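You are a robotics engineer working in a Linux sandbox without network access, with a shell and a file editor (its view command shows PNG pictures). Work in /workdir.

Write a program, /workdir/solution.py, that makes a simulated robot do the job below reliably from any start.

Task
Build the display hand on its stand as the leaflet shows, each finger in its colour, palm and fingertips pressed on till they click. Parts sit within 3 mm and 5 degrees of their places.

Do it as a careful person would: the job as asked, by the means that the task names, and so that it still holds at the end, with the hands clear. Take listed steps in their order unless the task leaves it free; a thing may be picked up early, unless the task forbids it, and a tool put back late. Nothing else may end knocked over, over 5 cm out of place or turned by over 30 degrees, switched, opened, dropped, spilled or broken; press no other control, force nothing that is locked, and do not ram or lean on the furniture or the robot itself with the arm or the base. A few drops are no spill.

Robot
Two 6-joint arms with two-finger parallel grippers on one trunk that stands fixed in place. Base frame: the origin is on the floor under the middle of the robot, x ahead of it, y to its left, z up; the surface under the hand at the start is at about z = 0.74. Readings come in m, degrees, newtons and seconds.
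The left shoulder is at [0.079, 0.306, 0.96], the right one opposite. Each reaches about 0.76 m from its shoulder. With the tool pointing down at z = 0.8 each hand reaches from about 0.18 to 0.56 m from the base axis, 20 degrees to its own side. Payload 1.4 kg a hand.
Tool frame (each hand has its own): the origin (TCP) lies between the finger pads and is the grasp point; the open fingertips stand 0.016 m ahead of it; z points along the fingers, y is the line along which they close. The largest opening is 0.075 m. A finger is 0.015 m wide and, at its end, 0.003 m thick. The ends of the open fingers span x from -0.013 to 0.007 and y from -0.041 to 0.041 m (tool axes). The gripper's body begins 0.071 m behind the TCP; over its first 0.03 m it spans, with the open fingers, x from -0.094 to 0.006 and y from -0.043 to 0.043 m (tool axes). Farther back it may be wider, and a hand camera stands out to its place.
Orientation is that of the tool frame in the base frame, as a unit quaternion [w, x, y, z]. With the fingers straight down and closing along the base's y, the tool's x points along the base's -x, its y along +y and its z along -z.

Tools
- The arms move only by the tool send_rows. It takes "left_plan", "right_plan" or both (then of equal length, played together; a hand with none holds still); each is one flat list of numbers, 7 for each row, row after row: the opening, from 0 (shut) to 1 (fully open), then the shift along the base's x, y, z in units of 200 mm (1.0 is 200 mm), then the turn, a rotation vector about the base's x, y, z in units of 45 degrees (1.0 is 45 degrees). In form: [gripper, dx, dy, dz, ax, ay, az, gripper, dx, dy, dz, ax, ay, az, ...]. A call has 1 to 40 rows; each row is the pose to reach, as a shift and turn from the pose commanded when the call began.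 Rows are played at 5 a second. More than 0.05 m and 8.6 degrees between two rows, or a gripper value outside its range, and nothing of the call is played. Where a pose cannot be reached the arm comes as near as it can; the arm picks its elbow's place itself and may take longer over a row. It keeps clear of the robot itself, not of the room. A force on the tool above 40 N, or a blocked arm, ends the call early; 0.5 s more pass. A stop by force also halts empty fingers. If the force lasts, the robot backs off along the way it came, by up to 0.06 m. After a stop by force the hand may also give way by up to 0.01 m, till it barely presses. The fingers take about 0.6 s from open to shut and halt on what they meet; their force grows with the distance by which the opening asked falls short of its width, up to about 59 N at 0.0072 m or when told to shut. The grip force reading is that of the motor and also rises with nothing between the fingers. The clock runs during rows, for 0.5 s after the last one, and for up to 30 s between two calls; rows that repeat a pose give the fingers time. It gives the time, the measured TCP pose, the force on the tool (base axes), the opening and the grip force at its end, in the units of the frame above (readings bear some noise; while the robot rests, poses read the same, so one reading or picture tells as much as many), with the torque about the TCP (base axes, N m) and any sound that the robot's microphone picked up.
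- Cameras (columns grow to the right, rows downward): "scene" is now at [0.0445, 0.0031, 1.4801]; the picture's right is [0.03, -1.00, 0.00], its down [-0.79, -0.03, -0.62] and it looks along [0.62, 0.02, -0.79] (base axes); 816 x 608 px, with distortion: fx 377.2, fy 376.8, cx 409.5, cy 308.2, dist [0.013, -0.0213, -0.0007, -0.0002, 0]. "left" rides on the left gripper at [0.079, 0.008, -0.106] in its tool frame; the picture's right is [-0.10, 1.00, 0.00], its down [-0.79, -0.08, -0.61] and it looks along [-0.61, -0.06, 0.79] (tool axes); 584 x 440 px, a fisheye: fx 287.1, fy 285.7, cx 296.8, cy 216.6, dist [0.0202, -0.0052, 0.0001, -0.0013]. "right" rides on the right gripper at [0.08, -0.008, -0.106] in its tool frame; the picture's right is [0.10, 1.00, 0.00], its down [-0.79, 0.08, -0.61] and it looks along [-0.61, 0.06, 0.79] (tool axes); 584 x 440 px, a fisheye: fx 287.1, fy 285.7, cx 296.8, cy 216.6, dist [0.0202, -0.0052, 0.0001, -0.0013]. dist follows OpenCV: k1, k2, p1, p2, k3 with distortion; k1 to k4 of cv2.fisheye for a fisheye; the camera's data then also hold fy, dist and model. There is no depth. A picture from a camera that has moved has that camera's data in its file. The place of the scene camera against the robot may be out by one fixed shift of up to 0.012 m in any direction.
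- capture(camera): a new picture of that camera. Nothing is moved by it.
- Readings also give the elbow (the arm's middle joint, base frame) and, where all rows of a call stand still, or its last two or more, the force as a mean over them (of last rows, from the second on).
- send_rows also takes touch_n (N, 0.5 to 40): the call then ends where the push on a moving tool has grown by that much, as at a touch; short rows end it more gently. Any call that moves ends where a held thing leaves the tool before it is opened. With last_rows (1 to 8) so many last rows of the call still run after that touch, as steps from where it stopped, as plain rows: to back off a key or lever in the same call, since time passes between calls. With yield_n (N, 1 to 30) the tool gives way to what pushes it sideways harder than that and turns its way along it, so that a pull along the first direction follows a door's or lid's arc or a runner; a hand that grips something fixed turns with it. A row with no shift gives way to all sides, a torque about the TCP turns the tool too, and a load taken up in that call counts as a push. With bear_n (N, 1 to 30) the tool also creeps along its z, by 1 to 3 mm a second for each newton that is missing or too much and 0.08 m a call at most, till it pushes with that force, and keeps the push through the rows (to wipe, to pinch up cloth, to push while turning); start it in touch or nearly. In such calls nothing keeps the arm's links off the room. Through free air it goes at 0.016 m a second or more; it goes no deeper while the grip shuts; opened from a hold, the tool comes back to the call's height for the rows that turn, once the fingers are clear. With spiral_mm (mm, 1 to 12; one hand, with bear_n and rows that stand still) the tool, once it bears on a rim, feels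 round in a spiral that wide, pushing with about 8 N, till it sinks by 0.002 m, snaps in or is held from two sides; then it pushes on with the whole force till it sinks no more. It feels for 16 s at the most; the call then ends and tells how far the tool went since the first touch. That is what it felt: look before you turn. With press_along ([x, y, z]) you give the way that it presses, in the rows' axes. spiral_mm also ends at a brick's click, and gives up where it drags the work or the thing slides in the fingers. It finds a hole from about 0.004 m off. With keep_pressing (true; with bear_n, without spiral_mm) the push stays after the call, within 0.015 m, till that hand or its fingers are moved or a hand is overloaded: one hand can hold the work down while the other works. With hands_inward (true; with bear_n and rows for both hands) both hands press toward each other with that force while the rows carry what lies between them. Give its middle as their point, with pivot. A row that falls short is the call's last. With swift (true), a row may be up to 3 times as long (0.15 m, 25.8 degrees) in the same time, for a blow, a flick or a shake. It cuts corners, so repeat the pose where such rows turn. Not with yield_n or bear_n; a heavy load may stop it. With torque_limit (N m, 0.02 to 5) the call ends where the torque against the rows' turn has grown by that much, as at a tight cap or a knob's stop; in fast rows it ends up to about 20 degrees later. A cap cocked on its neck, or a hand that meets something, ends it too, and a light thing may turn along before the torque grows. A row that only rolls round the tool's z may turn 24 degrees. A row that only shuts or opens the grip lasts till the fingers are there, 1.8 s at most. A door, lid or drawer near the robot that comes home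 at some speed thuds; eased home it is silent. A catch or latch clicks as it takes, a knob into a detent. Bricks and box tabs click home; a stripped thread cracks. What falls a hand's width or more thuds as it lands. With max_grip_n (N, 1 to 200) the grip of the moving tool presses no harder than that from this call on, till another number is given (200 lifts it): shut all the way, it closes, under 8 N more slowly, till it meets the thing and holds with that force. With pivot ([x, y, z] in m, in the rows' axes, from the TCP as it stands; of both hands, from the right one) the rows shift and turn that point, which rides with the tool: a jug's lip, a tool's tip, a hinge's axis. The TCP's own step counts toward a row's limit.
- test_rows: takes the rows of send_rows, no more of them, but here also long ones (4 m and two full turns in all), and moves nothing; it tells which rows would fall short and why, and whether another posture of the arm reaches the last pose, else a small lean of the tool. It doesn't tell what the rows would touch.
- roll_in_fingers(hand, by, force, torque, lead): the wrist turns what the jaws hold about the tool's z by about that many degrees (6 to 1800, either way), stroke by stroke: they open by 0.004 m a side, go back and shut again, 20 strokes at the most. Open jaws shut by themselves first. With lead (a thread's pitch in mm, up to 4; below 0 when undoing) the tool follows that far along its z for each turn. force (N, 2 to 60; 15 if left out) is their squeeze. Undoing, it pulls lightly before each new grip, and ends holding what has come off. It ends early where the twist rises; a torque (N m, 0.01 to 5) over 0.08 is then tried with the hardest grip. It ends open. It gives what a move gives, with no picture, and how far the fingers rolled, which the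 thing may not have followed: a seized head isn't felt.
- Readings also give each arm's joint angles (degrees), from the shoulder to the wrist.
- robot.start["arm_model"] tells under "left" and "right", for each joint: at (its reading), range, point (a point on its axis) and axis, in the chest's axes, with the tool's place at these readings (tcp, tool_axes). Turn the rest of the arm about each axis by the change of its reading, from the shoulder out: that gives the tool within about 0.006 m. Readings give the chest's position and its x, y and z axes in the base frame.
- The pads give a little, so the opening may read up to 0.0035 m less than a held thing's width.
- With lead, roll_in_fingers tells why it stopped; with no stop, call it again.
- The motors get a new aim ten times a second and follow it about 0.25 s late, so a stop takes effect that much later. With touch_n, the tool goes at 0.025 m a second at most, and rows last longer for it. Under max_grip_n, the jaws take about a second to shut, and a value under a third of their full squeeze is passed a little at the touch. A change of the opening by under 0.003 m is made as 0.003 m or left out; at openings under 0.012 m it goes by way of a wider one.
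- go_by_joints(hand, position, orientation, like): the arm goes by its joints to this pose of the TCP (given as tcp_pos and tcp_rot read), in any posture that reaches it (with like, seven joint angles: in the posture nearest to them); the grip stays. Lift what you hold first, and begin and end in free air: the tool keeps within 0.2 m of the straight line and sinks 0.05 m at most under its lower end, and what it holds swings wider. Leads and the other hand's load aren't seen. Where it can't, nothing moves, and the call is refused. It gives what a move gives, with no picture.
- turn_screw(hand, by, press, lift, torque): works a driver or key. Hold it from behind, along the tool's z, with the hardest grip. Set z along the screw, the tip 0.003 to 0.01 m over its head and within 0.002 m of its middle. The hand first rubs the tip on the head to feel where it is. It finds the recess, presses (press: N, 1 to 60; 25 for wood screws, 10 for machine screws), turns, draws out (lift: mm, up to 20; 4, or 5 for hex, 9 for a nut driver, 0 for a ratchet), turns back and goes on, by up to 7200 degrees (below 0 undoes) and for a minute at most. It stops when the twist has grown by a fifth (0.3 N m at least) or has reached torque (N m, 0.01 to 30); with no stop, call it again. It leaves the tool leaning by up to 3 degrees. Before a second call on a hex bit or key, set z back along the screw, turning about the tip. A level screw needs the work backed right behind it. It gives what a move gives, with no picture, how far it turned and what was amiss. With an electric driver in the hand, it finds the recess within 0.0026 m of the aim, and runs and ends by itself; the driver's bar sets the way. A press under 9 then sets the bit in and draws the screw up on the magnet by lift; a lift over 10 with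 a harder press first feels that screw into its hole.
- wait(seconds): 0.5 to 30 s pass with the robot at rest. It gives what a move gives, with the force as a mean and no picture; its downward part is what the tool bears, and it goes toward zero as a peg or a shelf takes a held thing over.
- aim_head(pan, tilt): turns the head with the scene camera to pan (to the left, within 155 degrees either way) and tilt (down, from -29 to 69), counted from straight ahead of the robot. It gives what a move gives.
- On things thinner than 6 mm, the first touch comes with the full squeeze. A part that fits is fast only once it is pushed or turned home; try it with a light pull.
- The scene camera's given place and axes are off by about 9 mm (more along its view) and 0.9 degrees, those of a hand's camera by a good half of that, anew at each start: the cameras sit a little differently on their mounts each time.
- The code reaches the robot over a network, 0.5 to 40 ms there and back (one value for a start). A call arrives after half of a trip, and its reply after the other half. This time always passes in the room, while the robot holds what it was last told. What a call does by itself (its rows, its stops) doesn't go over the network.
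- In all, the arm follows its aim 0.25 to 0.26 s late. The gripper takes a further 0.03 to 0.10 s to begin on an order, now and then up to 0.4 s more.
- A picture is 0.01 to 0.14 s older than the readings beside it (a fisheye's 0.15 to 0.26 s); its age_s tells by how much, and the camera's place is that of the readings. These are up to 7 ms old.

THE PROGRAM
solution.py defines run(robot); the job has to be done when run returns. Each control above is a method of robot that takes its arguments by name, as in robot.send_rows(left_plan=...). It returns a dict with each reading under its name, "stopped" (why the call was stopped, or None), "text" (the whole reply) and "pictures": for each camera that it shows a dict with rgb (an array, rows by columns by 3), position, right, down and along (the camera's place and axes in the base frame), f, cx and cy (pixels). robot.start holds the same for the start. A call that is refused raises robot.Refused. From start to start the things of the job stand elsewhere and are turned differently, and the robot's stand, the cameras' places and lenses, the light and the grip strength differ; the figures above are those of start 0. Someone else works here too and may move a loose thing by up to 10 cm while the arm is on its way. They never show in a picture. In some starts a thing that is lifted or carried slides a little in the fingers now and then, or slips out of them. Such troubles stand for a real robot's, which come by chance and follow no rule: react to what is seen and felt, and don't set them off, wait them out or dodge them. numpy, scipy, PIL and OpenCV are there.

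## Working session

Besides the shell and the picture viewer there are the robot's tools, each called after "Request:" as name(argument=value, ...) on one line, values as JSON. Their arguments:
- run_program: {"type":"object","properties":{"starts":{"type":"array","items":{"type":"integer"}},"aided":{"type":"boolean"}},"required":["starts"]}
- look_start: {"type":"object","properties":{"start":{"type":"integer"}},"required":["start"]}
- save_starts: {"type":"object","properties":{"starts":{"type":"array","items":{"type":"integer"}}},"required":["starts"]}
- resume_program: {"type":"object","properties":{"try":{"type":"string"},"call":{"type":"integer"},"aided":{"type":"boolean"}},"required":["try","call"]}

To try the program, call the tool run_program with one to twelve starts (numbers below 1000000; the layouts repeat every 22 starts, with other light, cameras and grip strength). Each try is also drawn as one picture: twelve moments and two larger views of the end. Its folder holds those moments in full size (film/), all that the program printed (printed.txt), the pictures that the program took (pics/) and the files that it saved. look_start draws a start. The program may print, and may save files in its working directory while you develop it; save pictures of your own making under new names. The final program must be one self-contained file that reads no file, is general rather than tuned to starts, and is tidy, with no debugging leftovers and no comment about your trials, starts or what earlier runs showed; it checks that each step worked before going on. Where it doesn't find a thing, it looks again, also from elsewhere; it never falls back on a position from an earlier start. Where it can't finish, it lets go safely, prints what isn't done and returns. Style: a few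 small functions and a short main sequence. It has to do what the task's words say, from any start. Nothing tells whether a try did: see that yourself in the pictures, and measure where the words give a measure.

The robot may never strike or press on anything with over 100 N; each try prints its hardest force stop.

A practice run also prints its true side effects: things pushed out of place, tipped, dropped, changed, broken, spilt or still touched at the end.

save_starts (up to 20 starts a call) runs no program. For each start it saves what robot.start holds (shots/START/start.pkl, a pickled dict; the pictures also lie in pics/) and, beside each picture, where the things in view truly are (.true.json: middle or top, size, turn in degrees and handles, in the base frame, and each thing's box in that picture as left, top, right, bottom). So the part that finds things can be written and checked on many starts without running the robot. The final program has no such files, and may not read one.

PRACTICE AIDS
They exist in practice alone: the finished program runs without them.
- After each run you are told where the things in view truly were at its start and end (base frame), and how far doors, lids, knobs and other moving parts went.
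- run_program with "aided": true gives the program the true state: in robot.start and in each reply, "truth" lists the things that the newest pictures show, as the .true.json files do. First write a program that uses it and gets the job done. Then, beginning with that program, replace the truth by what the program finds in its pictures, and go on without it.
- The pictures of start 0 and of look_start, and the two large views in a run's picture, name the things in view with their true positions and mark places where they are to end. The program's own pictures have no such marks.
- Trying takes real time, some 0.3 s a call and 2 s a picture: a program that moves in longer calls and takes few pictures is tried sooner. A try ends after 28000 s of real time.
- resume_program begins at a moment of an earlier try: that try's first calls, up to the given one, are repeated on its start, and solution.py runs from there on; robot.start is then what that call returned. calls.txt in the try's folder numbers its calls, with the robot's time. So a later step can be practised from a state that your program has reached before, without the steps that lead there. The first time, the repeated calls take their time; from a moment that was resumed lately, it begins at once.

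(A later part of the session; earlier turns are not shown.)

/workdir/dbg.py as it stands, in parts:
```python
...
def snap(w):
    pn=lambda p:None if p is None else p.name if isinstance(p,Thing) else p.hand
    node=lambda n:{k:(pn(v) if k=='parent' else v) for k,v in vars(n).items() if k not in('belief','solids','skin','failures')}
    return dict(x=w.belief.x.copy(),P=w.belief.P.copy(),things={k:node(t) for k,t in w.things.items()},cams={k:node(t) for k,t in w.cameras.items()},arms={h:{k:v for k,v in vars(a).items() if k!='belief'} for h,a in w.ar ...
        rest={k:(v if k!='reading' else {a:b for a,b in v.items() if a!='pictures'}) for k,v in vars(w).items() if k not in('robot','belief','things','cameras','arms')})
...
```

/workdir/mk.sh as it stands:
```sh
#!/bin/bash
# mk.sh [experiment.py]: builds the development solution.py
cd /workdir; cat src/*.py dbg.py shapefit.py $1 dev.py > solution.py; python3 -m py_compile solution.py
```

```bash
cd /workdir && grep -c SLIP runs/*/out.txt | grep -v ':0'; cat runs/0[23]*/out.txt | grep '^  !' | sed 's/[0-9.-]\+/N/g' | cut -c1-170 | sort | uniq -c | sort -rn | head -20; grep -h 'held' runs/03[45]*/out.txt | sed 's/  */ /g; s/\[ /[/g' | awk '{s=$0; sub(/.*held [0-9.]+ d\[/,"",s); gsub(/[][]/," ",s); split(s,a," "); d=sqrt(a[1]^2+a[2]^2+a[3]^2); r=sqrt(a[4]^2+a[5]^2+a[6]^2); if(d>4||r>8) print}' | cut -c1-140
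```

```text
runs/035_start38/out.txt:3
    265   ! N None ['heard: snap']
     93   ! N None ["left hand out of reach, approached as far as the arm can: row N (row N: the arm would meet the robot's body; short by N m and N degrees)"]
     40   ! N None ['hardest press of base, trunk or arm so far: N N']
     30   ! N None ["right hand out of reach, approached as far as the arm can: row N (row N: the arm would meet the robot's body; short by N m and N degrees)"]
     14   ! N None ['the left forearm leant on something, up to N N']
     12   ! N stopped in row N (left hand): the arm was blocked; the commanded pose is now the measured one []
     11   ! N stopped in row N (right hand): the arm was blocked; the commanded pose is now the measured one ["right hand out of reach, approached as far as the arm can: row N (r
     10   ! N stopped in row N (left hand): the arm was blocked (hand on something outside); the commanded pose is now the measured one []
      9   ! N None ['right hand out of reach, approached as far as the arm can: row N (row N: joint N at its end (N is at the shoulder); short by N m and N degrees)']
      8   ! N None ['the right forearm leant on something, up to N N']
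      7   ! N stopped in row N (right hand): the arm was blocked; the commanded pose is now the measured one []
      7   ! N stopped in row N (right hand): the arm was blocked (hand on something outside); the commanded pose is now the measured one []
      6   ! N stopped in row N (right hand): the arm was blocked; the commanded pose is now the measured one ['heard: snap']
      4   ! N stopped in row N (right hand): the arm was blocked (forearm on something outside); the commanded pose is now the measured one ['the right forearm leant on something
      3   ! N stopped in row N (left hand): the force on the tool passed its limit at N N (the readings are from after the stop); the commanded pose is now the measured one []
      1   ! N stopped in row N (right hand): the arm was blocked (hand on something outside); the commanded pose is now the measured one ['heard: snap']
      1   ! N stopped in row N (right hand): the arm was blocked (hand on something outside); the commanded pose is now the measured one ['hardest press of base, trunk or arm so 
      1   ! N stopped in row N (left hand): the held thing left the tool; the commanded pose is now the measured one ['heard: pop, thud']
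      1   ! N stopped in row N (left hand): the arm was blocked; the commanded pose is now the measured one ["left hand out of reach, approached as far as the arm can: row N (row
      1   ! N stopped in row N (left hand): the arm was blocked (forearm on something outside); the commanded pose is now the measured one ['the left forearm leant on something, 
 ! 717 stopped in row 15 (left hand): the held thing left the tool; the commanded pose is now the measured one ['heard: pop, thud']
 look 54 call 172 l 10 min 0.52 d 0.7 0.12 held 0.74 d[-3.58 -0.1 6.27] [-0.06 -0.63 -0.03]
 look 30 call 86 r 1 min 0.77 d 0.0 0.01 held 0.77 d[-5.58 0.12 3.94] [3.19 -0.98 2.55]
```

```bash
cd /workdir && f=$(grep -l 'held thing left' runs/*/out.txt); echo $f; grep -B14 -A26 'held thing left' $f | sed 's/  */ /g' | cut -c1-170; echo; f=$(grep -l 'look 54 call 172 l 10 min 0.52' runs/03*/out.txt); echo $f;  grep -B10 -A8 'look 54 call 172 l 10 min 0.52' $f | sed 's/  */ /g' | cut -c1-150; grep -c '^  !' runs/035*/out.txt | tr '\n' ' '; cat runs/035*/out.txt | grep '^  !' | grep -v "None \['heard: snap'\]" | cut -c1-220
```

```text
runs/034_start16/out.txt
 dip [ -8.78 4.21 -30.15]
 click False pushes 9:-23.6,17:-23.9,R,17:-27.4
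 MISS (2.5, 0) [ -9.33 -1.04 -27.39] [-8.4, 1.5, 9.6]
 look 172 call 686 l 1 min 0.54 d 1.8 0.32 held 0.00 d[ 0.03 -0. 0. ] [ 0. 0. -0.]
 look 173 call 687 s 3 min 0.55 d 0.0 0.00 held 0.00 d[-0.03 0. -0.01] [-0. 0. 0.]
 look 174 call 693 l 1 min 0.74 d 0.1 0.04 held 0.00 d[ 0. -0. 0.] [ 0. -0. -0.]
 look 175 call 694 s 4 min 0.50 d 0.0 0.00 held 0.00 d[ 0.02 -0. 0.01] [ 0. -0. -0.]
 look 176 call 700 l 1 min 0.60 d 1.7 0.27 held 0.00 d[-0.02 0. 0.02] [ 0. -0.01 0. ]
 look 177 call 701 s 4 min 0.49 d 0.0 0.00 held 0.00 d[-0. -0. 0.] [ 0. -0. -0.]
 dip [-11.08 0.31 -31.29]
 click False pushes 9:-23.9,17:-24.2,R,17:-25.6
 MISS (-2.5, 0) [ -7.91 -10.89 -25.64] [-1.6, -2.1, 4.8]
 ! 715 stopped in row 22 (left hand): the arm was blocked (hand on something outside); the commanded pose is now the measured one []
 look 178 call 716 l 0 min 0.00 d 0.0 0.00 held 0.00 d[0. 0. 0.] [0. 0. 0.] lost ['fingertip 1']
 ! 717 stopped in row 15 (left hand): the held thing left the tool; the commanded pose is now the measured one ['heard: pop, thud']
 NOW fingertip 5 [ 0.3 -0.01 0.75] [0. 0. 1.] lost
 true fingertip 5 [335. 34. 762.] yaw 120.0 tilt 103 z [747. 776.] | est-true [-30.51 -46.4 -11.5 ] tilt 0.0
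 OVERVIEW ['fingertip 1', 'fingertip 5']
 look 179 call 723 s 2 min 0.97 d 0.0 0.00 lost ['stand']
 OVERVIEW ['stand']
 look 180 call 724 s 2 min 0.95 d 0.0 0.00 lost ['stand']
 look 181 call 726 l 0 min 0.00 d 0.0 0.00 lost ['stand']
 look 182 call 728 l 2 min 0.53 d 0.6 0.18 lost ['stand']
 look 183 call 730 l 1 min 0.96 d 1.2 0.25 lost ['stand', 'fingertip 1']
 look 184 call 732 l 0 min 0.00 d 0.0 0.00 lost ['stand', 'fingertip 1']
 look 185 call 735 r 2 min 0.91 d 0.4 0.15 lost ['stand']
 look 186 call 737 r 2 min 0.95 d 0.4 0.11 lost ['stand']
 look 187 call 739 r 2 min 0.95 d 0.8 0.17 lost ['stand']
 look 188 call 741 r 0 min 0.00 d 0.0 0.00 lost ['stand']
 OVERVIEW ['stand']
 look 189 call 743 s 2 min 0.94 d 0.0 0.00 lost ['stand']
END ['fingertip 1', 'fingertip 5']
real 1865 in calls 1254 calls 743 looks 189

runs/034_start29/out.txt
 look 50 call 156 r 5 min 0.80 d 0.5 0.07 held 0.82 d[ 0.12 0.01 -0.06] [-0.08 1.12 0.02]
 dip [ 0.36 0.34 -4.99]
 in (0, 0) [ 0.22 0.53 40.33] [2.0, 2.3, -0.2]
 look 51 call 162 r 5 min 0.81 d 0.5 0.07
 SEATED long red segment [-0.13 0.15 0.88] call 162
 true long red segment [455. 40. 878.] yaw -2.0 tilt 0 z [863. 894.] | est-true [9.25 5.84 0.56] tilt 0.2
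MOVE long yellow segment l-30 seat -12 cost 0.1 0.9 h 37 from [0.23 0.09] call 162
 look 52 call 165 l 5 min 0.84 d 0.6 0.18
 look 53 call 167 l 5 min 0.72 d 0.4 0.13
 took width 0.0186
 look 54 call 172 l 10 min 0.52 d 0.7 0.12 held 0.74 d[-3.58 -0.1 6.27] [-0.06 -0.63 -0.03]
 look 55 call 174 l 10 min 0.48 d 0.2 0.05 held 0.79 d[-0.52 0.06 0.82] [-0.19 0.14 -0.19]
 look 56 call 176 l 10 min 0.48 d 0.3 0.11 held 0.77 d[-0.22 0.02 0.26] [-0.05 -0. -0.07]
 dip [ 0.78 -0.23 -5.83]
 in (0, 0) [ 0.75 -0.15 37.73] [2.5, -1.1, 0.0]
 look 57 call 182 l 11 min 0.48 d 0.4 0.08
 SEATED long yellow segment [-0.01 -0.2 0.17] call 182
 true long yellow segment [461. 17. 881.] yaw 53.0 tilt 0 z [863. 899.] | est-true [ 8.98 5.68 -0.49] tilt 0.0
MOVE long green segment l30 seat 12 cost 0.1 0.3 h 0 from [0.41 0.38] call 182
runs/035_start16/out.txt:6 runs/035_start23/out.txt:6 runs/035_start25/out.txt:6 runs/035_start31/out.txt:6 runs/035_start34/out.txt:6 runs/035_start35/out.txt:6 runs/035_start36/out.txt:6 runs/035_start37/out.txt:6 runs/035_start38/out.txt:0 runs/035_start39/out.txt:6 runs/035_start40/out.txt:6 runs/035_start60/out.txt:6   ! 106 stopped in row 15 (right hand): the arm was blocked; the commanded pose is now the measured one ['heard: snap']
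  ! 115 stopped in row 9 (right hand): the arm was blocked; the commanded pose is now the measured one ["right hand out of reach, approached as far as the arm can: row 8 (row 8: the arm would meet the robot's body; short
  ! 100 stopped in row 15 (right hand): the arm was blocked; the commanded pose is now the measured one ['heard: snap']
```

```bash
cd /workdir && ./mk.sh
```

```text
(no output)
```

Request:
run_program(starts=[82,56,53,57,49,59,63,58,65,44,46,64], aided=true)

```text
start 82: the program ran to its end; ended at 904 s after 513 calls; force stops 0; side effects: none; picture: runs/036_start82/film.png
truly, at the start (base frame, m): hand stand middle [0.516, 0.136, 0.777], turned -67.0 degrees; cuff middle [0.388, 0.266, 0.752], turned 63.0 degrees; wrist ring middle [0.505, -0.211, 0.747], turned 89.0 degrees; long finger segment middle [0.305, 0.204, 0.757], turned 117.0 degrees; long finger segment middle [0.409, 0.079, 0.755], turned -137.0 degrees; short finger segment middle [0.551, 0.342, 0.749], turned -95.0 degrees; long finger segment middle [0.379, 0.171, 0.758], turned 169.0 degrees; short finger segment middle [0.337, -0.035, 0.751], turned -7.0 degrees; long finger segment middle [0.362, 0.015, 0.756], turned 131.0 degrees; short finger segment middle [0.579, -0.307, 0.749], turned 156.0 degrees; long finger segment middle [0.288, -0.124, 0.752], turned 89.0 degrees; short finger segment middle [0.44, 0.353, 0.747], turned 176.0 degrees; palm middle [0.703, -0.082, 0.809], turned -64.0 degrees; fingertip middle [0.537, 0.271, 0.749], turned -9.0 degrees; fingertip middle [0.389, -0.258, 0.749], turned -174.0 degrees; fingertip middle [0.391, 0.379, 0.749], turned -50.0 degrees
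truly, at the end (base frame, m): hand stand middle [0.516, 0.136, 0.777], turned -67.0 degrees; cuff middle [0.516, 0.136, 0.766], turned -20.0 degrees; wrist ring middle [0.516, 0.136, 0.785], turned 130.0 degrees; long finger segment middle [0.491, 0.192, 0.846], turned 92.0 degrees; long finger segment middle [0.502, 0.169, 0.878], turned -147.0 degrees; short finger segment middle [0.501, 0.169, 0.903], turned -164.0 degrees; long finger segment middle [0.512, 0.147, 0.881], turned 161.0 degrees; short finger segment middle [0.511, 0.147, 0.91], turned 19.0 degrees; long finger segment middle [0.521, 0.125, 0.879], turned 111.0 degrees; short finger segment middle [0.521, 0.125, 0.904], turned 120.0 degrees; long finger segment middle [0.53, 0.103, 0.875], turned 115.0 degrees; short finger segment middle [0.53, 0.103, 0.895], turned 113.0 degrees; palm middle [0.511, 0.148, 0.862], turned -66.0 degrees; fingertip middle [0.502, 0.169, 0.922], turned 116.0 degrees; fingertip middle [0.521, 0.125, 0.924], turned -86.0 degrees; fingertip middle [0.492, 0.193, 0.873], turned 146.0 degrees

start 56: the program ran to its end; ended at 979 s after 576 calls; force stops 0; side effects: none; picture: runs/036_start56/film.png
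truly, at the start (base frame, m): hand stand middle [0.527, 0.083, 0.777], turned 178.0 degrees; cuff middle [0.417, 0.22, 0.752], turned 95.0 degrees; wrist ring middle [0.332, 0.283, 0.747], turned -110.0 degrees; long finger segment middle [0.43, 0.386, 0.757], turned 48.0 degrees; long finger segment middle [0.401, -0.221, 0.755], turned 42.0 degrees; short finger segment middle [0.245, 0.412, 0.749], turned -99.0 degrees; long finger segment middle [0.356, -0.295, 0.758], turned 45.0 degrees; short finger segment middle [0.475, 0.283, 0.751], turned -75.0 degrees; long finger segment middle [0.319, 0.415, 0.756], turned 67.0 degrees; short finger segment middle [0.588, -0.112, 0.749], turned -96.0 degrees; long finger segment middle [0.476, -0.161, 0.752], turned 103.0 degrees; short finger segment middle [0.405, 0.122, 0.747], turned 87.0 degrees; palm middle [0.473, -0.052, 0.809], turned -64.0 degrees; fingertip middle [0.406, 0.051, 0.749], turned -165.0 degrees; fingertip middle [0.308, -0.178, 0.749], turned 70.0 degrees; fingertip middle [0.293, 0.124, 0.749], turned 125.0 degrees
truly, at the end (base frame, m): hand stand middle [0.526, 0.083, 0.777], turned 178.0 degrees; cuff middle [0.526, 0.083, 0.766], turned 73.0 degrees; wrist ring middle [0.526, 0.084, 0.785], turned 117.0 degrees; long finger segment middle [0.465, 0.085, 0.846], turned 2.0 degrees; long finger segment middle [0.491, 0.085, 0.878], turned 72.0 degrees; short finger segment middle [0.49, 0.085, 0.903], turned 86.0 degrees; long finger segment middle [0.515, 0.084, 0.881], turned 105.0 degrees; short finger segment middle [0.515, 0.084, 0.91], turned -74.0 degrees; long finger segment middle [0.538, 0.082, 0.879], turned 112.0 degrees; palm middle [0.514, 0.084, 0.862], turned -2.0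 degrees; fingertip middle [0.539, 0.083, 0.924], turned 176.0 degrees; fingertip middle [0.465, 0.085, 0.873], turned -135.0 degrees; fingertip middle [0.515, 0.083, 0.931], turned -165.0 degrees; fingertip middle [0.49, 0.084, 0.922], turned -133.0 degrees; fingertip middle [0.562, 0.082, 0.913], turned 176.0 degrees

start 53: the program ran to its end; ended at 711 s after 442 calls; force stops 0; side effects: none; picture: runs/036_start53/film.png
truly, at the start (base frame, m): hand stand middle [0.388, 0.265, 0.777], turned 94.0 degrees; cuff middle [0.397, 0.121, 0.752], turned -104.0 degrees; wrist ring middle [0.31, -0.087, 0.747], turned -65.0 degrees; long finger segment middle [0.592, 0.397, 0.757], turned 62.0 degrees; long finger segment middle [0.561, -0.168, 0.755], turned 108.0 degrees; short finger segment middle [0.409, 0.507, 0.749], turned 36.0 degrees; long finger segment middle [0.551, -0.102, 0.758], turned 93.0 degrees; short finger segment middle [0.546, 0.322, 0.751], turned 59.0 degrees; long finger segment middle [0.623, 0.23, 0.756], turned -166.0 degrees; short finger segment middle [0.448, -0.121, 0.749], turned -61.0 degrees; long finger segment middle [0.319, 0.002, 0.752], turned 15.0 degrees; short finger segment middle [0.246, 0.364, 0.747], turned 81.0 degrees; palm middle [0.548, 0.076, 0.809], turned -97.0 degrees; fingertip middle [0.302, 0.144, 0.749], turned 156.0 degrees; fingertip middle [0.314, -0.165, 0.749], turned 48.0 degrees; fingertip middle [0.487, 0.494, 0.749], turned -8.0 degrees
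truly, at the end (base frame, m): hand stand middle [0.388, 0.265, 0.777], turned 94.0 degrees; cuff middle [0.388, 0.265, 0.766], turned -89.0 degrees; wrist ring middle [0.388, 0.265, 0.785], turned -59.0 degrees; long finger segment middle [0.384, 0.326, 0.846], turned -5.0 degrees; long finger segment middle [0.386, 0.3, 0.878], turned 134.0 degrees; short finger segment middle [0.385, 0.301, 0.903], turned -60.0 degrees; long finger segment middle [0.387, 0.276, 0.881], turned 88.0 degrees; short finger segment middle [0.386, 0.277, 0.909], turned 35.0 degrees; long finger segment middle [0.389, 0.252, 0.879], turned -96.0 degrees; short finger segment middle [0.389, 0.253, 0.904], turned -76.0 degrees; long finger segment middle [0.391, 0.228, 0.875], turned 12.0 degrees; short finger segment middle [0.391, 0.229, 0.895], turned -82.0 degrees; palm middle [0.387, 0.277, 0.862], turned -86.0 degrees; fingertip middle [0.385, 0.3, 0.922], turned 109.0 degrees; fingertip middle [0.39, 0.229, 0.913], turned -117.0 degrees; fingertip middle [0.387, 0.277, 0.931], turned -102.0 degrees

start 57: the program ran to its end; ended at 844 s after 504 calls; force stops 0; side effects: none; picture: runs/036_start57/film.png
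truly, at the start (base frame, m): hand stand middle [0.412, -0.108, 0.777], turned -97.0 degrees; cuff middle [0.435, 0.155, 0.752], turned 37.0 degrees; wrist ring middle [0.528, -0.046, 0.747], turned 8.0 degrees; long finger segment middle [0.526, 0.186, 0.757], turned -138.0 degrees; long finger segment middle [0.277, -0.071, 0.755], turned 152.0 degrees; short finger segment middle [0.521, 0.039, 0.749], turned -107.0 degrees; long finger segment middle [0.466, -0.377, 0.758], turned 32.0 degrees; short finger segment middle [0.376, 0.352, 0.751], turned 76.0 degrees; long finger segment middle [0.526, 0.268, 0.756], turned 80.0 degrees; short finger segment middle [0.453, -0.308, 0.749], turned -109.0 degrees; long finger segment middle [0.566, 0.012, 0.752], turned 102.0 degrees; short finger segment middle [0.426, 0.3, 0.747], turned -59.0 degrees; palm middle [0.672, -0.194, 0.809], turned -121.0 degrees; fingertip middle [0.624, 0.086, 0.749], turned 133.0 degrees; fingertip middle [0.363, -0.225, 0.749], turned 136.0 degrees; fingertip middle [0.303, 0.265, 0.749], turned 109.0 degrees
truly, at the end (base frame, m): hand stand middle [0.412, -0.108, 0.777], turned -97.0 degrees; cuff middle [0.411, -0.108, 0.766], turned 17.0 degrees; wrist ring middle [0.412, -0.108, 0.785], turned -112.0 degrees; long finger segment middle [0.419, -0.046, 0.846], turned 172.0 degrees; long finger segment middle [0.416, -0.072, 0.878], turned 139.0 degrees; short finger segment middle [0.416, -0.072, 0.903], turned -57.0 degrees; long finger segment middle [0.413, -0.096, 0.881], turned 98.0 degrees; short finger segment middle [0.413, -0.096, 0.91], turned 52.0 degrees; long finger segment middle [0.411, -0.12, 0.879], turned 23.0 degrees; short finger segment middle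 [0.411, -0.119, 0.904], turned -41.0 degrees; long finger segment middle [0.408, -0.143, 0.875], turned 152.0 degrees; short finger segment middle [0.408, -0.143, 0.895], turned -126.0 degrees; palm middle [0.413, -0.095, 0.862], turned -97.0 degrees; fingertip middle [0.413, -0.096, 0.931], turned -5.0 degrees; fingertip middle [0.41, -0.12, 0.924], turned 99.0 degrees; fingertip middle [0.416, -0.072, 0.922], turned 130.0 degrees

start 49: the program ran to its end; ended at 893 s after 494 calls; force stops 0; side effects: none; picture: runs/036_start49/film.png
truly, at the start (base frame, m): hand stand middle [0.513, 0.081, 0.777], turned 153.0 degrees; cuff middle [0.415, 0.21, 0.752], turned -85.0 degrees; wrist ring middle [0.369, -0.227, 0.747], turned -161.0 degrees; long finger segment middle [0.595, 0.247, 0.757], turned -173.0 degrees; long finger segment middle [0.506, -0.03, 0.755], turned 52.0 degrees; short finger segment middle [0.393, 0.512, 0.749], turned 71.0 degrees; long finger segment middle [0.564, -0.195, 0.758], turned -167.0 degrees; short finger segment middle [0.534, 0.266, 0.751], turned -126.0 degrees; long finger segment middle [0.351, 0.286, 0.756], turned -97.0 degrees; short finger segment middle [0.318, 0.042, 0.749], turned -131.0 degrees; long finger segment middle [0.303, 0.145, 0.752], turned -138.0 degrees; short finger segment middle [0.371, 0.367, 0.747], turned -177.0 degrees; palm middle [0.693, -0.026, 0.809], turned -125.0 degrees; fingertip middle [0.328, 0.202, 0.749], turned 55.0 degrees; fingertip middle [0.424, -0.138, 0.749], turned -22.0 degrees; fingertip middle [0.385, 0.06, 0.749], turned 61.0 degrees
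truly, at the end (base frame, m): hand stand middle [0.513, 0.081, 0.777], turned 153.0 degrees; cuff middle [0.512, 0.081, 0.766], turned 177.0 degrees; wrist ring middle [0.512, 0.081, 0.785], turned -110.0 degrees; long finger segment middle [0.458, 0.109, 0.846], turned 160.0 degrees; long finger segment middle [0.481, 0.097, 0.878], turned 58.0 degrees; short finger segment middle [0.481, 0.098, 0.903], turned 16.0 degrees; long finger segment middle [0.502, 0.086, 0.881], turned -148.0 degrees; short finger segment middle [0.502, 0.086, 0.91], turned -155.0 degrees; long finger segment middle [0.523, 0.076, 0.879], turned 149.0 degrees; short finger segment middle [0.523, 0.076, 0.904], turned -105.0 degrees; long finger segment middle [0.545, 0.065, 0.875], turned -69.0 degrees; short finger segment middle [0.545, 0.065, 0.895], turned -177.0 degrees; palm middle [0.501, 0.087, 0.862], turned -27.0 degrees; fingertip middle [0.458, 0.109, 0.873], turned 139.0 degrees; fingertip middle [0.544, 0.065, 0.913], turned -89.0 degrees; fingertip middle [0.502, 0.086, 0.931], turned 169.0 degrees

start 59: the program ran to its end; ended at 862 s after 492 calls; force stops 0; side effects: none; picture: runs/036_start59/film.png
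truly, at the start (base frame, m): hand stand middle [0.341, -0.108, 0.777], turned 96.0 degrees; cuff middle [0.562, 0.071, 0.752], turned -9.0 degrees; wrist ring middle [0.379, -0.464, 0.747], turned -75.0 degrees; long finger segment middle [0.415, 0.343, 0.757], turned 121.0 degrees; long finger segment middle [0.536, -0.106, 0.755], turned -67.0 degrees; short finger segment middle [0.625, 0.248, 0.749], turned 124.0 degrees; long finger segment middle [0.445, -0.339, 0.758], turned -101.0 degrees; short finger segment middle [0.333, 0.277, 0.751], turned 179.0 degrees; long finger segment middle [0.432, 0.227, 0.756], turned 146.0 degrees; short finger segment middle [0.549, -0.205, 0.749], turned 103.0 degrees; long finger segment middle [0.587, -0.097, 0.752], turned -57.0 degrees; short finger segment middle [0.464, -0.094, 0.747], turned -54.0 degrees; palm middle [0.715, -0.144, 0.809], turned -88.0 degrees; fingertip middle [0.538, -0.054, 0.749], turned -19.0 degrees; fingertip middle [0.53, -0.162, 0.749], turned 169.0 degrees; fingertip middle [0.392, 0.115, 0.749], turned -36.0 degrees
truly, at the end (base frame, m): hand stand middle [0.341, -0.108, 0.777], turned 96.0 degrees; cuff middle [0.341, -0.108, 0.766], turned -38.0 degrees; wrist ring middle [0.341, -0.108, 0.785], turned -10.0 degrees; long finger segment middle [0.334, -0.047, 0.846], turned 35.0 degrees; long finger segment middle [0.337, -0.073, 0.878], turned -16.0 degrees; short finger segment middle [0.336, -0.072, 0.903], turned 41.0 degrees; long finger segment middle [0.34, -0.096, 0.881], turned -9.0 degrees; short finger segment middle [0.34, -0.096, 0.91], turned 150.0 degrees; long finger segment middle [0.342, -0.12, 0.879], turned 74.0 degrees; short finger segment middle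 [0.342, -0.12, 0.904], turned -89.0 degrees; long finger segment middle [0.345, -0.144, 0.875], turned -4.0 degrees; short finger segment middle [0.345, -0.144, 0.895], turned -7.0 degrees; palm middle [0.339, -0.096, 0.862], turned -84.0 degrees; fingertip middle [0.34, -0.097, 0.931], turned 81.0 degrees; fingertip middle [0.342, -0.12, 0.924], turned -116.0 degrees; fingertip middle [0.334, -0.047, 0.873], turned 98.0 degrees

start 63: the program ran to its end; ended at 877 s after 484 calls; force stops 1, the hardest at 40 N; side effects: none; picture: runs/036_start63/film.png
truly, at the start (base frame, m): hand stand middle [0.496, 0.037, 0.777], turned -90.0 degrees; cuff middle [0.351, -0.005, 0.752], turned -38.0 degrees; wrist ring middle [0.386, -0.289, 0.747], turned -121.0 degrees; long finger segment middle [0.591, -0.003, 0.757], turned -61.0 degrees; long finger segment middle [0.371, -0.118, 0.755], turned -37.0 degrees; short finger segment middle [0.606, 0.153, 0.749], turned 46.0 degrees; long finger segment middle [0.318, -0.389, 0.758], turned 37.0 degrees; short finger segment middle [0.426, 0.164, 0.751], turned -174.0 degrees; long finger segment middle [0.461, 0.282, 0.756], turned 34.0 degrees; short finger segment middle [0.493, -0.154, 0.749], turned 90.0 degrees; long finger segment middle [0.516, -0.101, 0.752], turned 176.0 degrees; short finger segment middle [0.352, 0.393, 0.747], turned -130.0 degrees; palm middle [0.671, -0.056, 0.809], turned -100.0 degrees; fingertip middle [0.478, 0.362, 0.749], turned -121.0 degrees; fingertip middle [0.513, 0.15, 0.749], turned -176.0 degrees; fingertip middle [0.644, 0.299, 0.749], turned 106.0 degrees
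truly, at the end (base frame, m): hand stand middle [0.496, 0.037, 0.777], turned -90.0 degrees; cuff middle [0.497, 0.037, 0.766], turned -130.0 degrees; wrist ring middle [0.496, 0.037, 0.785], turned -74.0 degrees; long finger segment middle [0.495, 0.098, 0.846], turned -26.0 degrees; long finger segment middle [0.496, 0.073, 0.878], turned -46.0 degrees; short finger segment middle [0.495, 0.072, 0.903], turned 6.0 degrees; long finger segment middle [0.496, 0.049, 0.881], turned 69.0 degrees; short finger segment middle [0.496, 0.049, 0.909], turned 177.0 degrees; long finger segment middle [0.497, 0.025, 0.879], turned -23.0 degrees; short finger segment middle [0.497, 0.025, 0.904], turned 127.0 degrees; long finger segment middle [0.497, 0.001, 0.875], turned -151.0 degrees; short finger segment middle [0.497, 0.001, 0.895], turned 176.0 degrees; palm middle [0.496, 0.049, 0.862], turned -89.0 degrees; fingertip middle [0.496, 0.073, 0.922], turned 89.0 degrees; fingertip middle [0.496, 0.025, 0.924], turned -105.0 degrees; fingertip middle [0.496, 0.098, 0.873], turned 90.0 degrees

start 58: the program ran to its end; ended at 1006 s after 549 calls; force stops 0; side effects: none; picture: runs/036_start58/film.png
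truly, at the start (base frame, m): hand stand middle [0.519, 0.026, 0.777], turned -62.0 degrees; cuff middle [0.426, 0.491, 0.752], turned -55.0 degrees; wrist ring middle [0.671, -0.07, 0.747], turned -73.0 degrees; long finger segment middle [0.383, -0.076, 0.757], turned -33.0 degrees; long finger segment middle [0.424, -0.177, 0.755], turned -166.0 degrees; short finger segment middle [0.496, 0.337, 0.749], turned -90.0 degrees; long finger segment middle [0.384, 0.039, 0.758], turned -78.0 degrees; short finger segment middle [0.582, 0.269, 0.751], turned 47.0 degrees; long finger segment middle [0.441, 0.238, 0.756], turned 83.0 degrees; short finger segment middle [0.443, -0.293, 0.749], turned 163.0 degrees; long finger segment middle [0.663, -0.003, 0.752], turned -54.0 degrees; short finger segment middle [0.519, 0.197, 0.747], turned -109.0 degrees; palm middle [0.646, -0.176, 0.809], turned -102.0 degrees; fingertip middle [0.395, 0.13, 0.749], turned -171.0 degrees; fingertip middle [0.357, -0.15, 0.749], turned -57.0 degrees; fingertip middle [0.548, 0.385, 0.749], turned -115.0 degrees
truly, at the end (base frame, m): hand stand middle [0.519, 0.026, 0.777], turned -62.0 degrees; cuff middle [0.52, 0.026, 0.766], turned -117.0 degrees; wrist ring middle [0.52, 0.026, 0.785], turned -75.0 degrees; long finger segment middle [0.548, -0.028, 0.846], turned 50.0 degrees; long finger segment middle [0.536, -0.005, 0.878], turned -165.0 degrees; short finger segment middle [0.536, -0.006, 0.903], turned -154.0 degrees; long finger segment middle [0.525, 0.016, 0.881], turned -81.0 degrees; short finger segment middle [0.525, 0.016, 0.91], turned -18.0 degrees; long finger segment middle [0.514, 0.037, 0.879], turned 51.0 degrees; short finger segment middle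 [0.514, 0.037, 0.904], turned -157.0 degrees; long finger segment middle [0.503, 0.058, 0.875], turned -57.0 degrees; short finger segment middle [0.503, 0.058, 0.895], turned -160.0 degrees; palm middle [0.525, 0.015, 0.862], turned 118.0 degrees; fingertip middle [0.514, 0.037, 0.924], turned -1.0 degrees; fingertip middle [0.503, 0.058, 0.913], turned 164.0 degrees; fingertip middle [0.536, -0.006, 0.922], turned 115.0 degrees

start 65: the program ran to its end; ended at 887 s after 520 calls; force stops 0; side effects: none; picture: runs/036_start65/film.png
truly, at the start (base frame, m): hand stand middle [0.531, 0.026, 0.777], turned -171.0 degrees; cuff middle [0.56, 0.149, 0.752], turned 116.0 degrees; wrist ring middle [0.565, -0.15, 0.747], turned 4.0 degrees; long finger segment middle [0.284, 0.331, 0.757], turned 102.0 degrees; long finger segment middle [0.366, 0.108, 0.755], turned -26.0 degrees; short finger segment middle [0.418, 0.22, 0.749], turned -70.0 degrees; long finger segment middle [0.605, -0.285, 0.758], turned -138.0 degrees; short finger segment middle [0.353, 0.442, 0.751], turned -89.0 degrees; long finger segment middle [0.429, -0.195, 0.756], turned -94.0 degrees; short finger segment middle [0.426, -0.302, 0.749], turned 108.0 degrees; long finger segment middle [0.558, -0.064, 0.752], turned -76.0 degrees; short finger segment middle [0.29, 0.103, 0.747], turned 79.0 degrees; palm middle [0.664, -0.163, 0.809], turned -75.0 degrees; fingertip middle [0.541, 0.317, 0.749], turned -26.0 degrees; fingertip middle [0.713, -0.065, 0.749], turned 33.0 degrees; fingertip middle [0.342, 0.324, 0.749], turned -8.0 degrees
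truly, at the end (base frame, m): hand stand middle [0.531, 0.026, 0.777], turned -171.0 degrees; cuff middle [0.531, 0.026, 0.766], turned 112.0 degrees; wrist ring middle [0.531, 0.026, 0.785], turned 28.0 degrees; long finger segment middle [0.471, 0.017, 0.846], turned -21.0 degrees; long finger segment middle [0.496, 0.021, 0.878], turned -19.0 degrees; short finger segment middle [0.495, 0.021, 0.903], turned -81.0 degrees; long finger segment middle [0.52, 0.024, 0.881], turned -101.0 degrees; short finger segment middle [0.52, 0.024, 0.91], turned -151.0 degrees; long finger segment middle [0.543, 0.028, 0.879], turned -67.0 degrees; short finger segment middle [0.543, 0.028, 0.904], turned 134.0 degrees; long finger segment middle [0.567, 0.032, 0.875], turned -66.0 degrees; short finger segment middle [0.566, 0.032, 0.895], turned -176.0 degrees; palm middle [0.519, 0.024, 0.862], turned 9.0 degrees; fingertip middle [0.543, 0.028, 0.925], turned -157.0 degrees; fingertip middle [0.519, 0.024, 0.931], turned 114.0 degrees; fingertip middle [0.47, 0.017, 0.873], turned 146.0 degrees

start 44: the program ran to its end; ended at 889 s after 499 calls; force stops 0; side effects: none; picture: runs/036_start44/film.png
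truly, at the start (base frame, m): hand stand middle [0.476, -0.042, 0.777], turned -95.0 degrees; cuff middle [0.325, 0.005, 0.752], turned -53.0 degrees; wrist ring middle [0.423, -0.303, 0.747], turned 41.0 degrees; long finger segment middle [0.346, -0.074, 0.757], turned 131.0 degrees; long finger segment middle [0.562, -0.266, 0.755], turned -97.0 degrees; short finger segment middle [0.488, -0.18, 0.749], turned 12.0 degrees; long finger segment middle [0.416, -0.158, 0.758], turned -103.0 degrees; short finger segment middle [0.46, 0.37, 0.751], turned -42.0 degrees; long finger segment middle [0.369, 0.114, 0.756], turned -92.0 degrees; short finger segment middle [0.421, -0.418, 0.749], turned 13.0 degrees; long finger segment middle [0.366, -0.266, 0.752], turned -19.0 degrees; short finger segment middle [0.427, 0.234, 0.747], turned -82.0 degrees; palm middle [0.629, -0.149, 0.809], turned -69.0 degrees; fingertip middle [0.36, 0.375, 0.749], turned -177.0 degrees; fingertip middle [0.506, 0.138, 0.749], turned -61.0 degrees; fingertip middle [0.442, 0.131, 0.749], turned 160.0 degrees
truly, at the end (base frame, m): hand stand middle [0.476, -0.042, 0.777], turned -95.0 degrees; cuff middle [0.476, -0.042, 0.766], turned 30.0 degrees; wrist ring middle [0.476, -0.042, 0.785], turned 173.0 degrees; long finger segment middle [0.48, 0.019, 0.846], turned 114.0 degrees; long finger segment middle [0.478, -0.006, 0.878], turned -44.0 degrees; short finger segment middle [0.479, -0.006, 0.903], turned 68.0 degrees; long finger segment middle [0.477, -0.03, 0.881], turned -63.0 degrees; short finger segment middle [0.477, -0.03, 0.91], turned -91.0 degrees; long finger segment middle [0.474, -0.054, 0.879], turned -96.0 degrees; short finger segment middle [0.475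, -0.054, 0.904], turned 82.0 degrees; long finger segment middle [0.473, -0.078, 0.875], turned 16.0 degrees; short finger segment middle [0.472, -0.078, 0.895], turned -85.0 degrees; palm middle [0.477, -0.029, 0.862], turned -95.0 degrees; fingertip middle [0.477, -0.03, 0.931], turned 70.0 degrees; fingertip middle [0.48, 0.019, 0.874], turned 101.0 degrees; fingertip middle [0.475, -0.054, 0.924], turned -110.0 degrees

start 46: the program ran to its end; ended at 798 s after 466 calls; force stops 0; side effects: none; picture: runs/036_start46/film.png
truly, at the start (base frame, m): hand stand middle [0.28, 0.19, 0.777], turned -88.0 degrees; cuff middle [0.395, 0.394, 0.752], turned -140.0 degrees; wrist ring middle [0.324, -0.311, 0.747], turned -162.0 degrees; long finger segment middle [0.387, 0.221, 0.757], turned -164.0 degrees; long finger segment middle [0.593, -0.085, 0.755], turned 12.0 degrees; short finger segment middle [0.311, 0.003, 0.749], turned 37.0 degrees; long finger segment middle [0.45, -0.032, 0.758], turned 74.0 degrees; short finger segment middle [0.404, 0.112, 0.751], turned -128.0 degrees; long finger segment middle [0.379, 0.036, 0.756], turned -85.0 degrees; short finger segment middle [0.616, -0.271, 0.749], turned -129.0 degrees; long finger segment middle [0.463, 0.072, 0.752], turned 67.0 degrees; short finger segment middle [0.459, 0.126, 0.747], turned -92.0 degrees; palm middle [0.484, -0.202, 0.809], turned -88.0 degrees; fingertip middle [0.506, 0.015, 0.749], turned 143.0 degrees; fingertip middle [0.56, -0.13, 0.749], turned 157.0 degrees; fingertip middle [0.383, 0.502, 0.749], turned 151.0 degrees
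truly, at the end (base frame, m): hand stand middle [0.28, 0.19, 0.777], turned -88.0 degrees; cuff middle [0.279, 0.19, 0.766], turned 163.0 degrees; wrist ring middle [0.28, 0.191, 0.785], turned -142.0 degrees; long finger segment middle [0.278, 0.252, 0.846], turned -100.0 degrees; long finger segment middle [0.279, 0.227, 0.878], turned 73.0 degrees; short finger segment middle [0.279, 0.227, 0.903], turned 6.0 degrees; long finger segment middle [0.279, 0.203, 0.881], turned 51.0 degrees; short finger segment middle [0.279, 0.202, 0.91], turned -99.0 degrees; long finger segment middle [0.28, 0.178, 0.879], turned -94.0 degrees; short finger segment middle [0.281, 0.178, 0.904], turned -35.0 degrees; long finger segment middle [0.281, 0.154, 0.875], turned 83.0 degrees; short finger segment middle [0.281, 0.154, 0.895], turned -158.0 degrees; palm middle [0.279, 0.203, 0.862], turned -88.0 degrees; fingertip middle [0.278, 0.252, 0.873], turned 92.0 degrees; fingertip middle [0.28, 0.179, 0.924], turned -53.0 degrees; fingertip middle [0.279, 0.226, 0.922], turned 94.0 degrees

start 64: the program ran to its end; ended at 888 s after 498 calls; force stops 0; side effects: none; picture: runs/036_start64/film.png
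truly, at the start (base frame, m): hand stand middle [0.475, -0.125, 0.777], turned -9.0 degrees; cuff middle [0.604, 0.264, 0.752], turned 100.0 degrees; wrist ring middle [0.297, -0.162, 0.747], turned -23.0 degrees; long finger segment middle [0.438, 0.214, 0.757], turned -38.0 degrees; long finger segment middle [0.336, -0.324, 0.755], turned 100.0 degrees; short finger segment middle [0.493, 0.342, 0.749], turned -159.0 degrees; long finger segment middle [0.505, -0.016, 0.758], turned -92.0 degrees; short finger segment middle [0.34, -0.087, 0.751], turned 11.0 degrees; long finger segment middle [0.51, 0.238, 0.756], turned -37.0 degrees; short finger segment middle [0.382, -0.487, 0.749], turned 88.0 degrees; long finger segment middle [0.425, -0.266, 0.752], turned -110.0 degrees; short finger segment middle [0.553, 0.098, 0.747], turned -82.0 degrees; palm middle [0.556, -0.284, 0.809], turned -120.0 degrees; fingertip middle [0.626, 0.054, 0.749], turned -3.0 degrees; fingertip middle [0.384, 0.08, 0.749], turned -178.0 degrees; fingertip middle [0.444, 0.014, 0.749], turned 65.0 degrees
truly, at the end (base frame, m): hand stand middle [0.475, -0.125, 0.777], turned -9.0 degrees; cuff middle [0.475, -0.125, 0.766], turned 73.0 degrees; wrist ring middle [0.475, -0.124, 0.785], turned -75.0 degrees; long finger segment middle [0.486, -0.127, 0.881], turned -94.0 degrees; short finger segment middle [0.486, -0.127, 0.91], turned -42.0 degrees; long finger segment middle [0.463, -0.123, 0.879], turned -60.0 degrees; short finger segment middle [0.463, -0.123, 0.904], turned 134.0 degrees; long finger segment middle [0.439, -0.119, 0.875], turned -121.0 degrees; short finger segment middle [0.44, -0.119, 0.895], turned -91.0 degrees; palm middle [0.487, -0.127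, 0.862], turned 171.0 degrees; fingertip middle [0.487, -0.126, 0.932], turned -173.0 degrees; fingertip middle [0.511, -0.13, 0.922], turned 171.0 degrees; fingertip middle [0.463, -0.123, 0.924], turned -173.0 degrees; fingertip middle [0.439, -0.119, 0.913], turned 125.0 degrees
```

```bash
cd /workdir; cat > sum.sh <<'E'
#!/bin/bash
# sum.sh RUN: anomalies per start
for d in /workdir/runs/$1_*; do f=$d/out.txt; echo "== $(basename $d) snaps $(grep -c 'heard: snap' $f) moves $(grep -c ^MOVE $f) miss $(grep -c MISS $f) nt $(grep -c 'NOT TAKEN' $f) $(grep ^END $f | cut -c1-80) $(cat $d/printed.txt | head -3)"; awk '/^MOVE/{mv=$2" "$3" "$4" "$5" "$6} /MISS|SLIP|UNSEEN|click False|Trace/||(/^  !/&&!/None \[.heard: snap.\]/){print "   ",mv,"|",$0}' $f | sed 's/  */ /g' | cut -c1-${W:-190}; done
E
chmod +x sum.sh; ./sum.sh 036; for d in runs/036_*; do awk -v D=$(basename $d) '/^MOVE/{on=($2=="palm"); if(on) printf "%s ",$3} on&&/click (True|False)/{printf "%s %s; \n",$2,$4}' $d/out.txt; done
```

```text
== 036_start44 snaps 6 moves 22 miss 0 nt 2 END [] 
== 036_start46 snaps 6 moves 21 miss 0 nt 2 END [] 
== 036_start49 snaps 6 moves 22 miss 0 nt 2 END [] 
== 036_start53 snaps 6 moves 18 miss 1 nt 0 END [] 
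 palm l30 seat 0 cost | MISS (0, 0) [ 1.64 6.72 22.37] [-0.6, -0.1, 7.0]
== 036_start56 snaps 6 moves 21 miss 6 nt 1 END [] 
 cuff l30 seat 0 cost | UNSEEN ['cuff'] z [13.78] fit [0]
 palm l30 seat 0 cost | MISS (0, 0) [ 0.81 -0.64 23.78] [0.7, -0.6, 5.9]
 palm l30 seat 0 cost | MISS (0, 0) [ 2.63 -1.43 23.73] [0.3, -0.6, 6.3]
 palm l30 seat 0 cost | MISS (0, 2.5) [ 0.09 2.36 23.82] [-0.3, 0.4, 4.8]
 palm l30 seat 0 cost | MISS (0, -2.5) [ 0.88 -2.85 23.49] [1.2, -0.9, 5.7]
 palm l30 seat 0 cost | MISS (2.5, 0) [ 2.48 -0.56 23.65] [1.7, 0.1, 5.0]
 palm l30 seat 0 cost | MISS (-2.5, 0) [ 2.72 -0.5 22.86] [0.5, -1.3, 5.5]
 palm r40 seat 0 cost | ! 193 stopped in row 11 (right hand): the arm was blocked; the commanded pose is now the measured one ['heard: snap']
== 036_start57 snaps 6 moves 20 miss 1 nt 0 END [] 
 palm r40 seat 0 cost | MISS (0, 0) [-6.47 6.39 23.06] [-0.2, -0.7, 5.1]
== 036_start58 snaps 6 moves 27 miss 0 nt 4 END [] 
== 036_start59 snaps 6 moves 21 miss 1 nt 0 END [] 
 palm l20 seat 0 cost | MISS (0, 0) [ 0.48 0.94 22.59] [0.6, -1.6, 3.9]
== 036_start63 snaps 6 moves 21 miss 0 nt 0 END [] 
 palm r40 seat 0 cost | ! 109 stopped in row 1 (right hand): the force on the tool passed its limit at 40 N (the readings are from after the stop); the commanded pose is now the measured one
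== 036_start64 snaps 6 moves 21 miss 1 nt 0 END [] 
 palm r20 seat 0 cost | MISS (0, 0) [-2.56 1.04 23.19] [0.8, -0.2, 6.0]
== 036_start65 snaps 6 moves 21 miss 0 nt 0 END [] 
== 036_start82 snaps 6 moves 21 miss 0 nt 0 END [] 
r40 True 9:2.5,22:1.6,28:0.8; 
r30 True 9:0.6,22:-0.4; 
l60 l20 True 9:2.5,22:1.1,28:-0.2; 
l30 True 9:1.6,22:1.7,28:0.3; 
l30 r40 True 9:1.8,22:0.6,28:-0.9; 
r40 True 9:1.7,22:2.2,28:1.0; 
l80 l80 l80 l30 True 9:3.2,22:0.7; 
r60 l20 True 9:1.4,22:1.6,28:0.6; 
r40 True 9:2.0,22:2.1,28:0.3; 
r20 True 9:3.0,22:1.4; 
r50 l30 True 9:1.9,22:0.5; 
r50 l30 True 9:1.9,22:2.3,28:1.0; 
```

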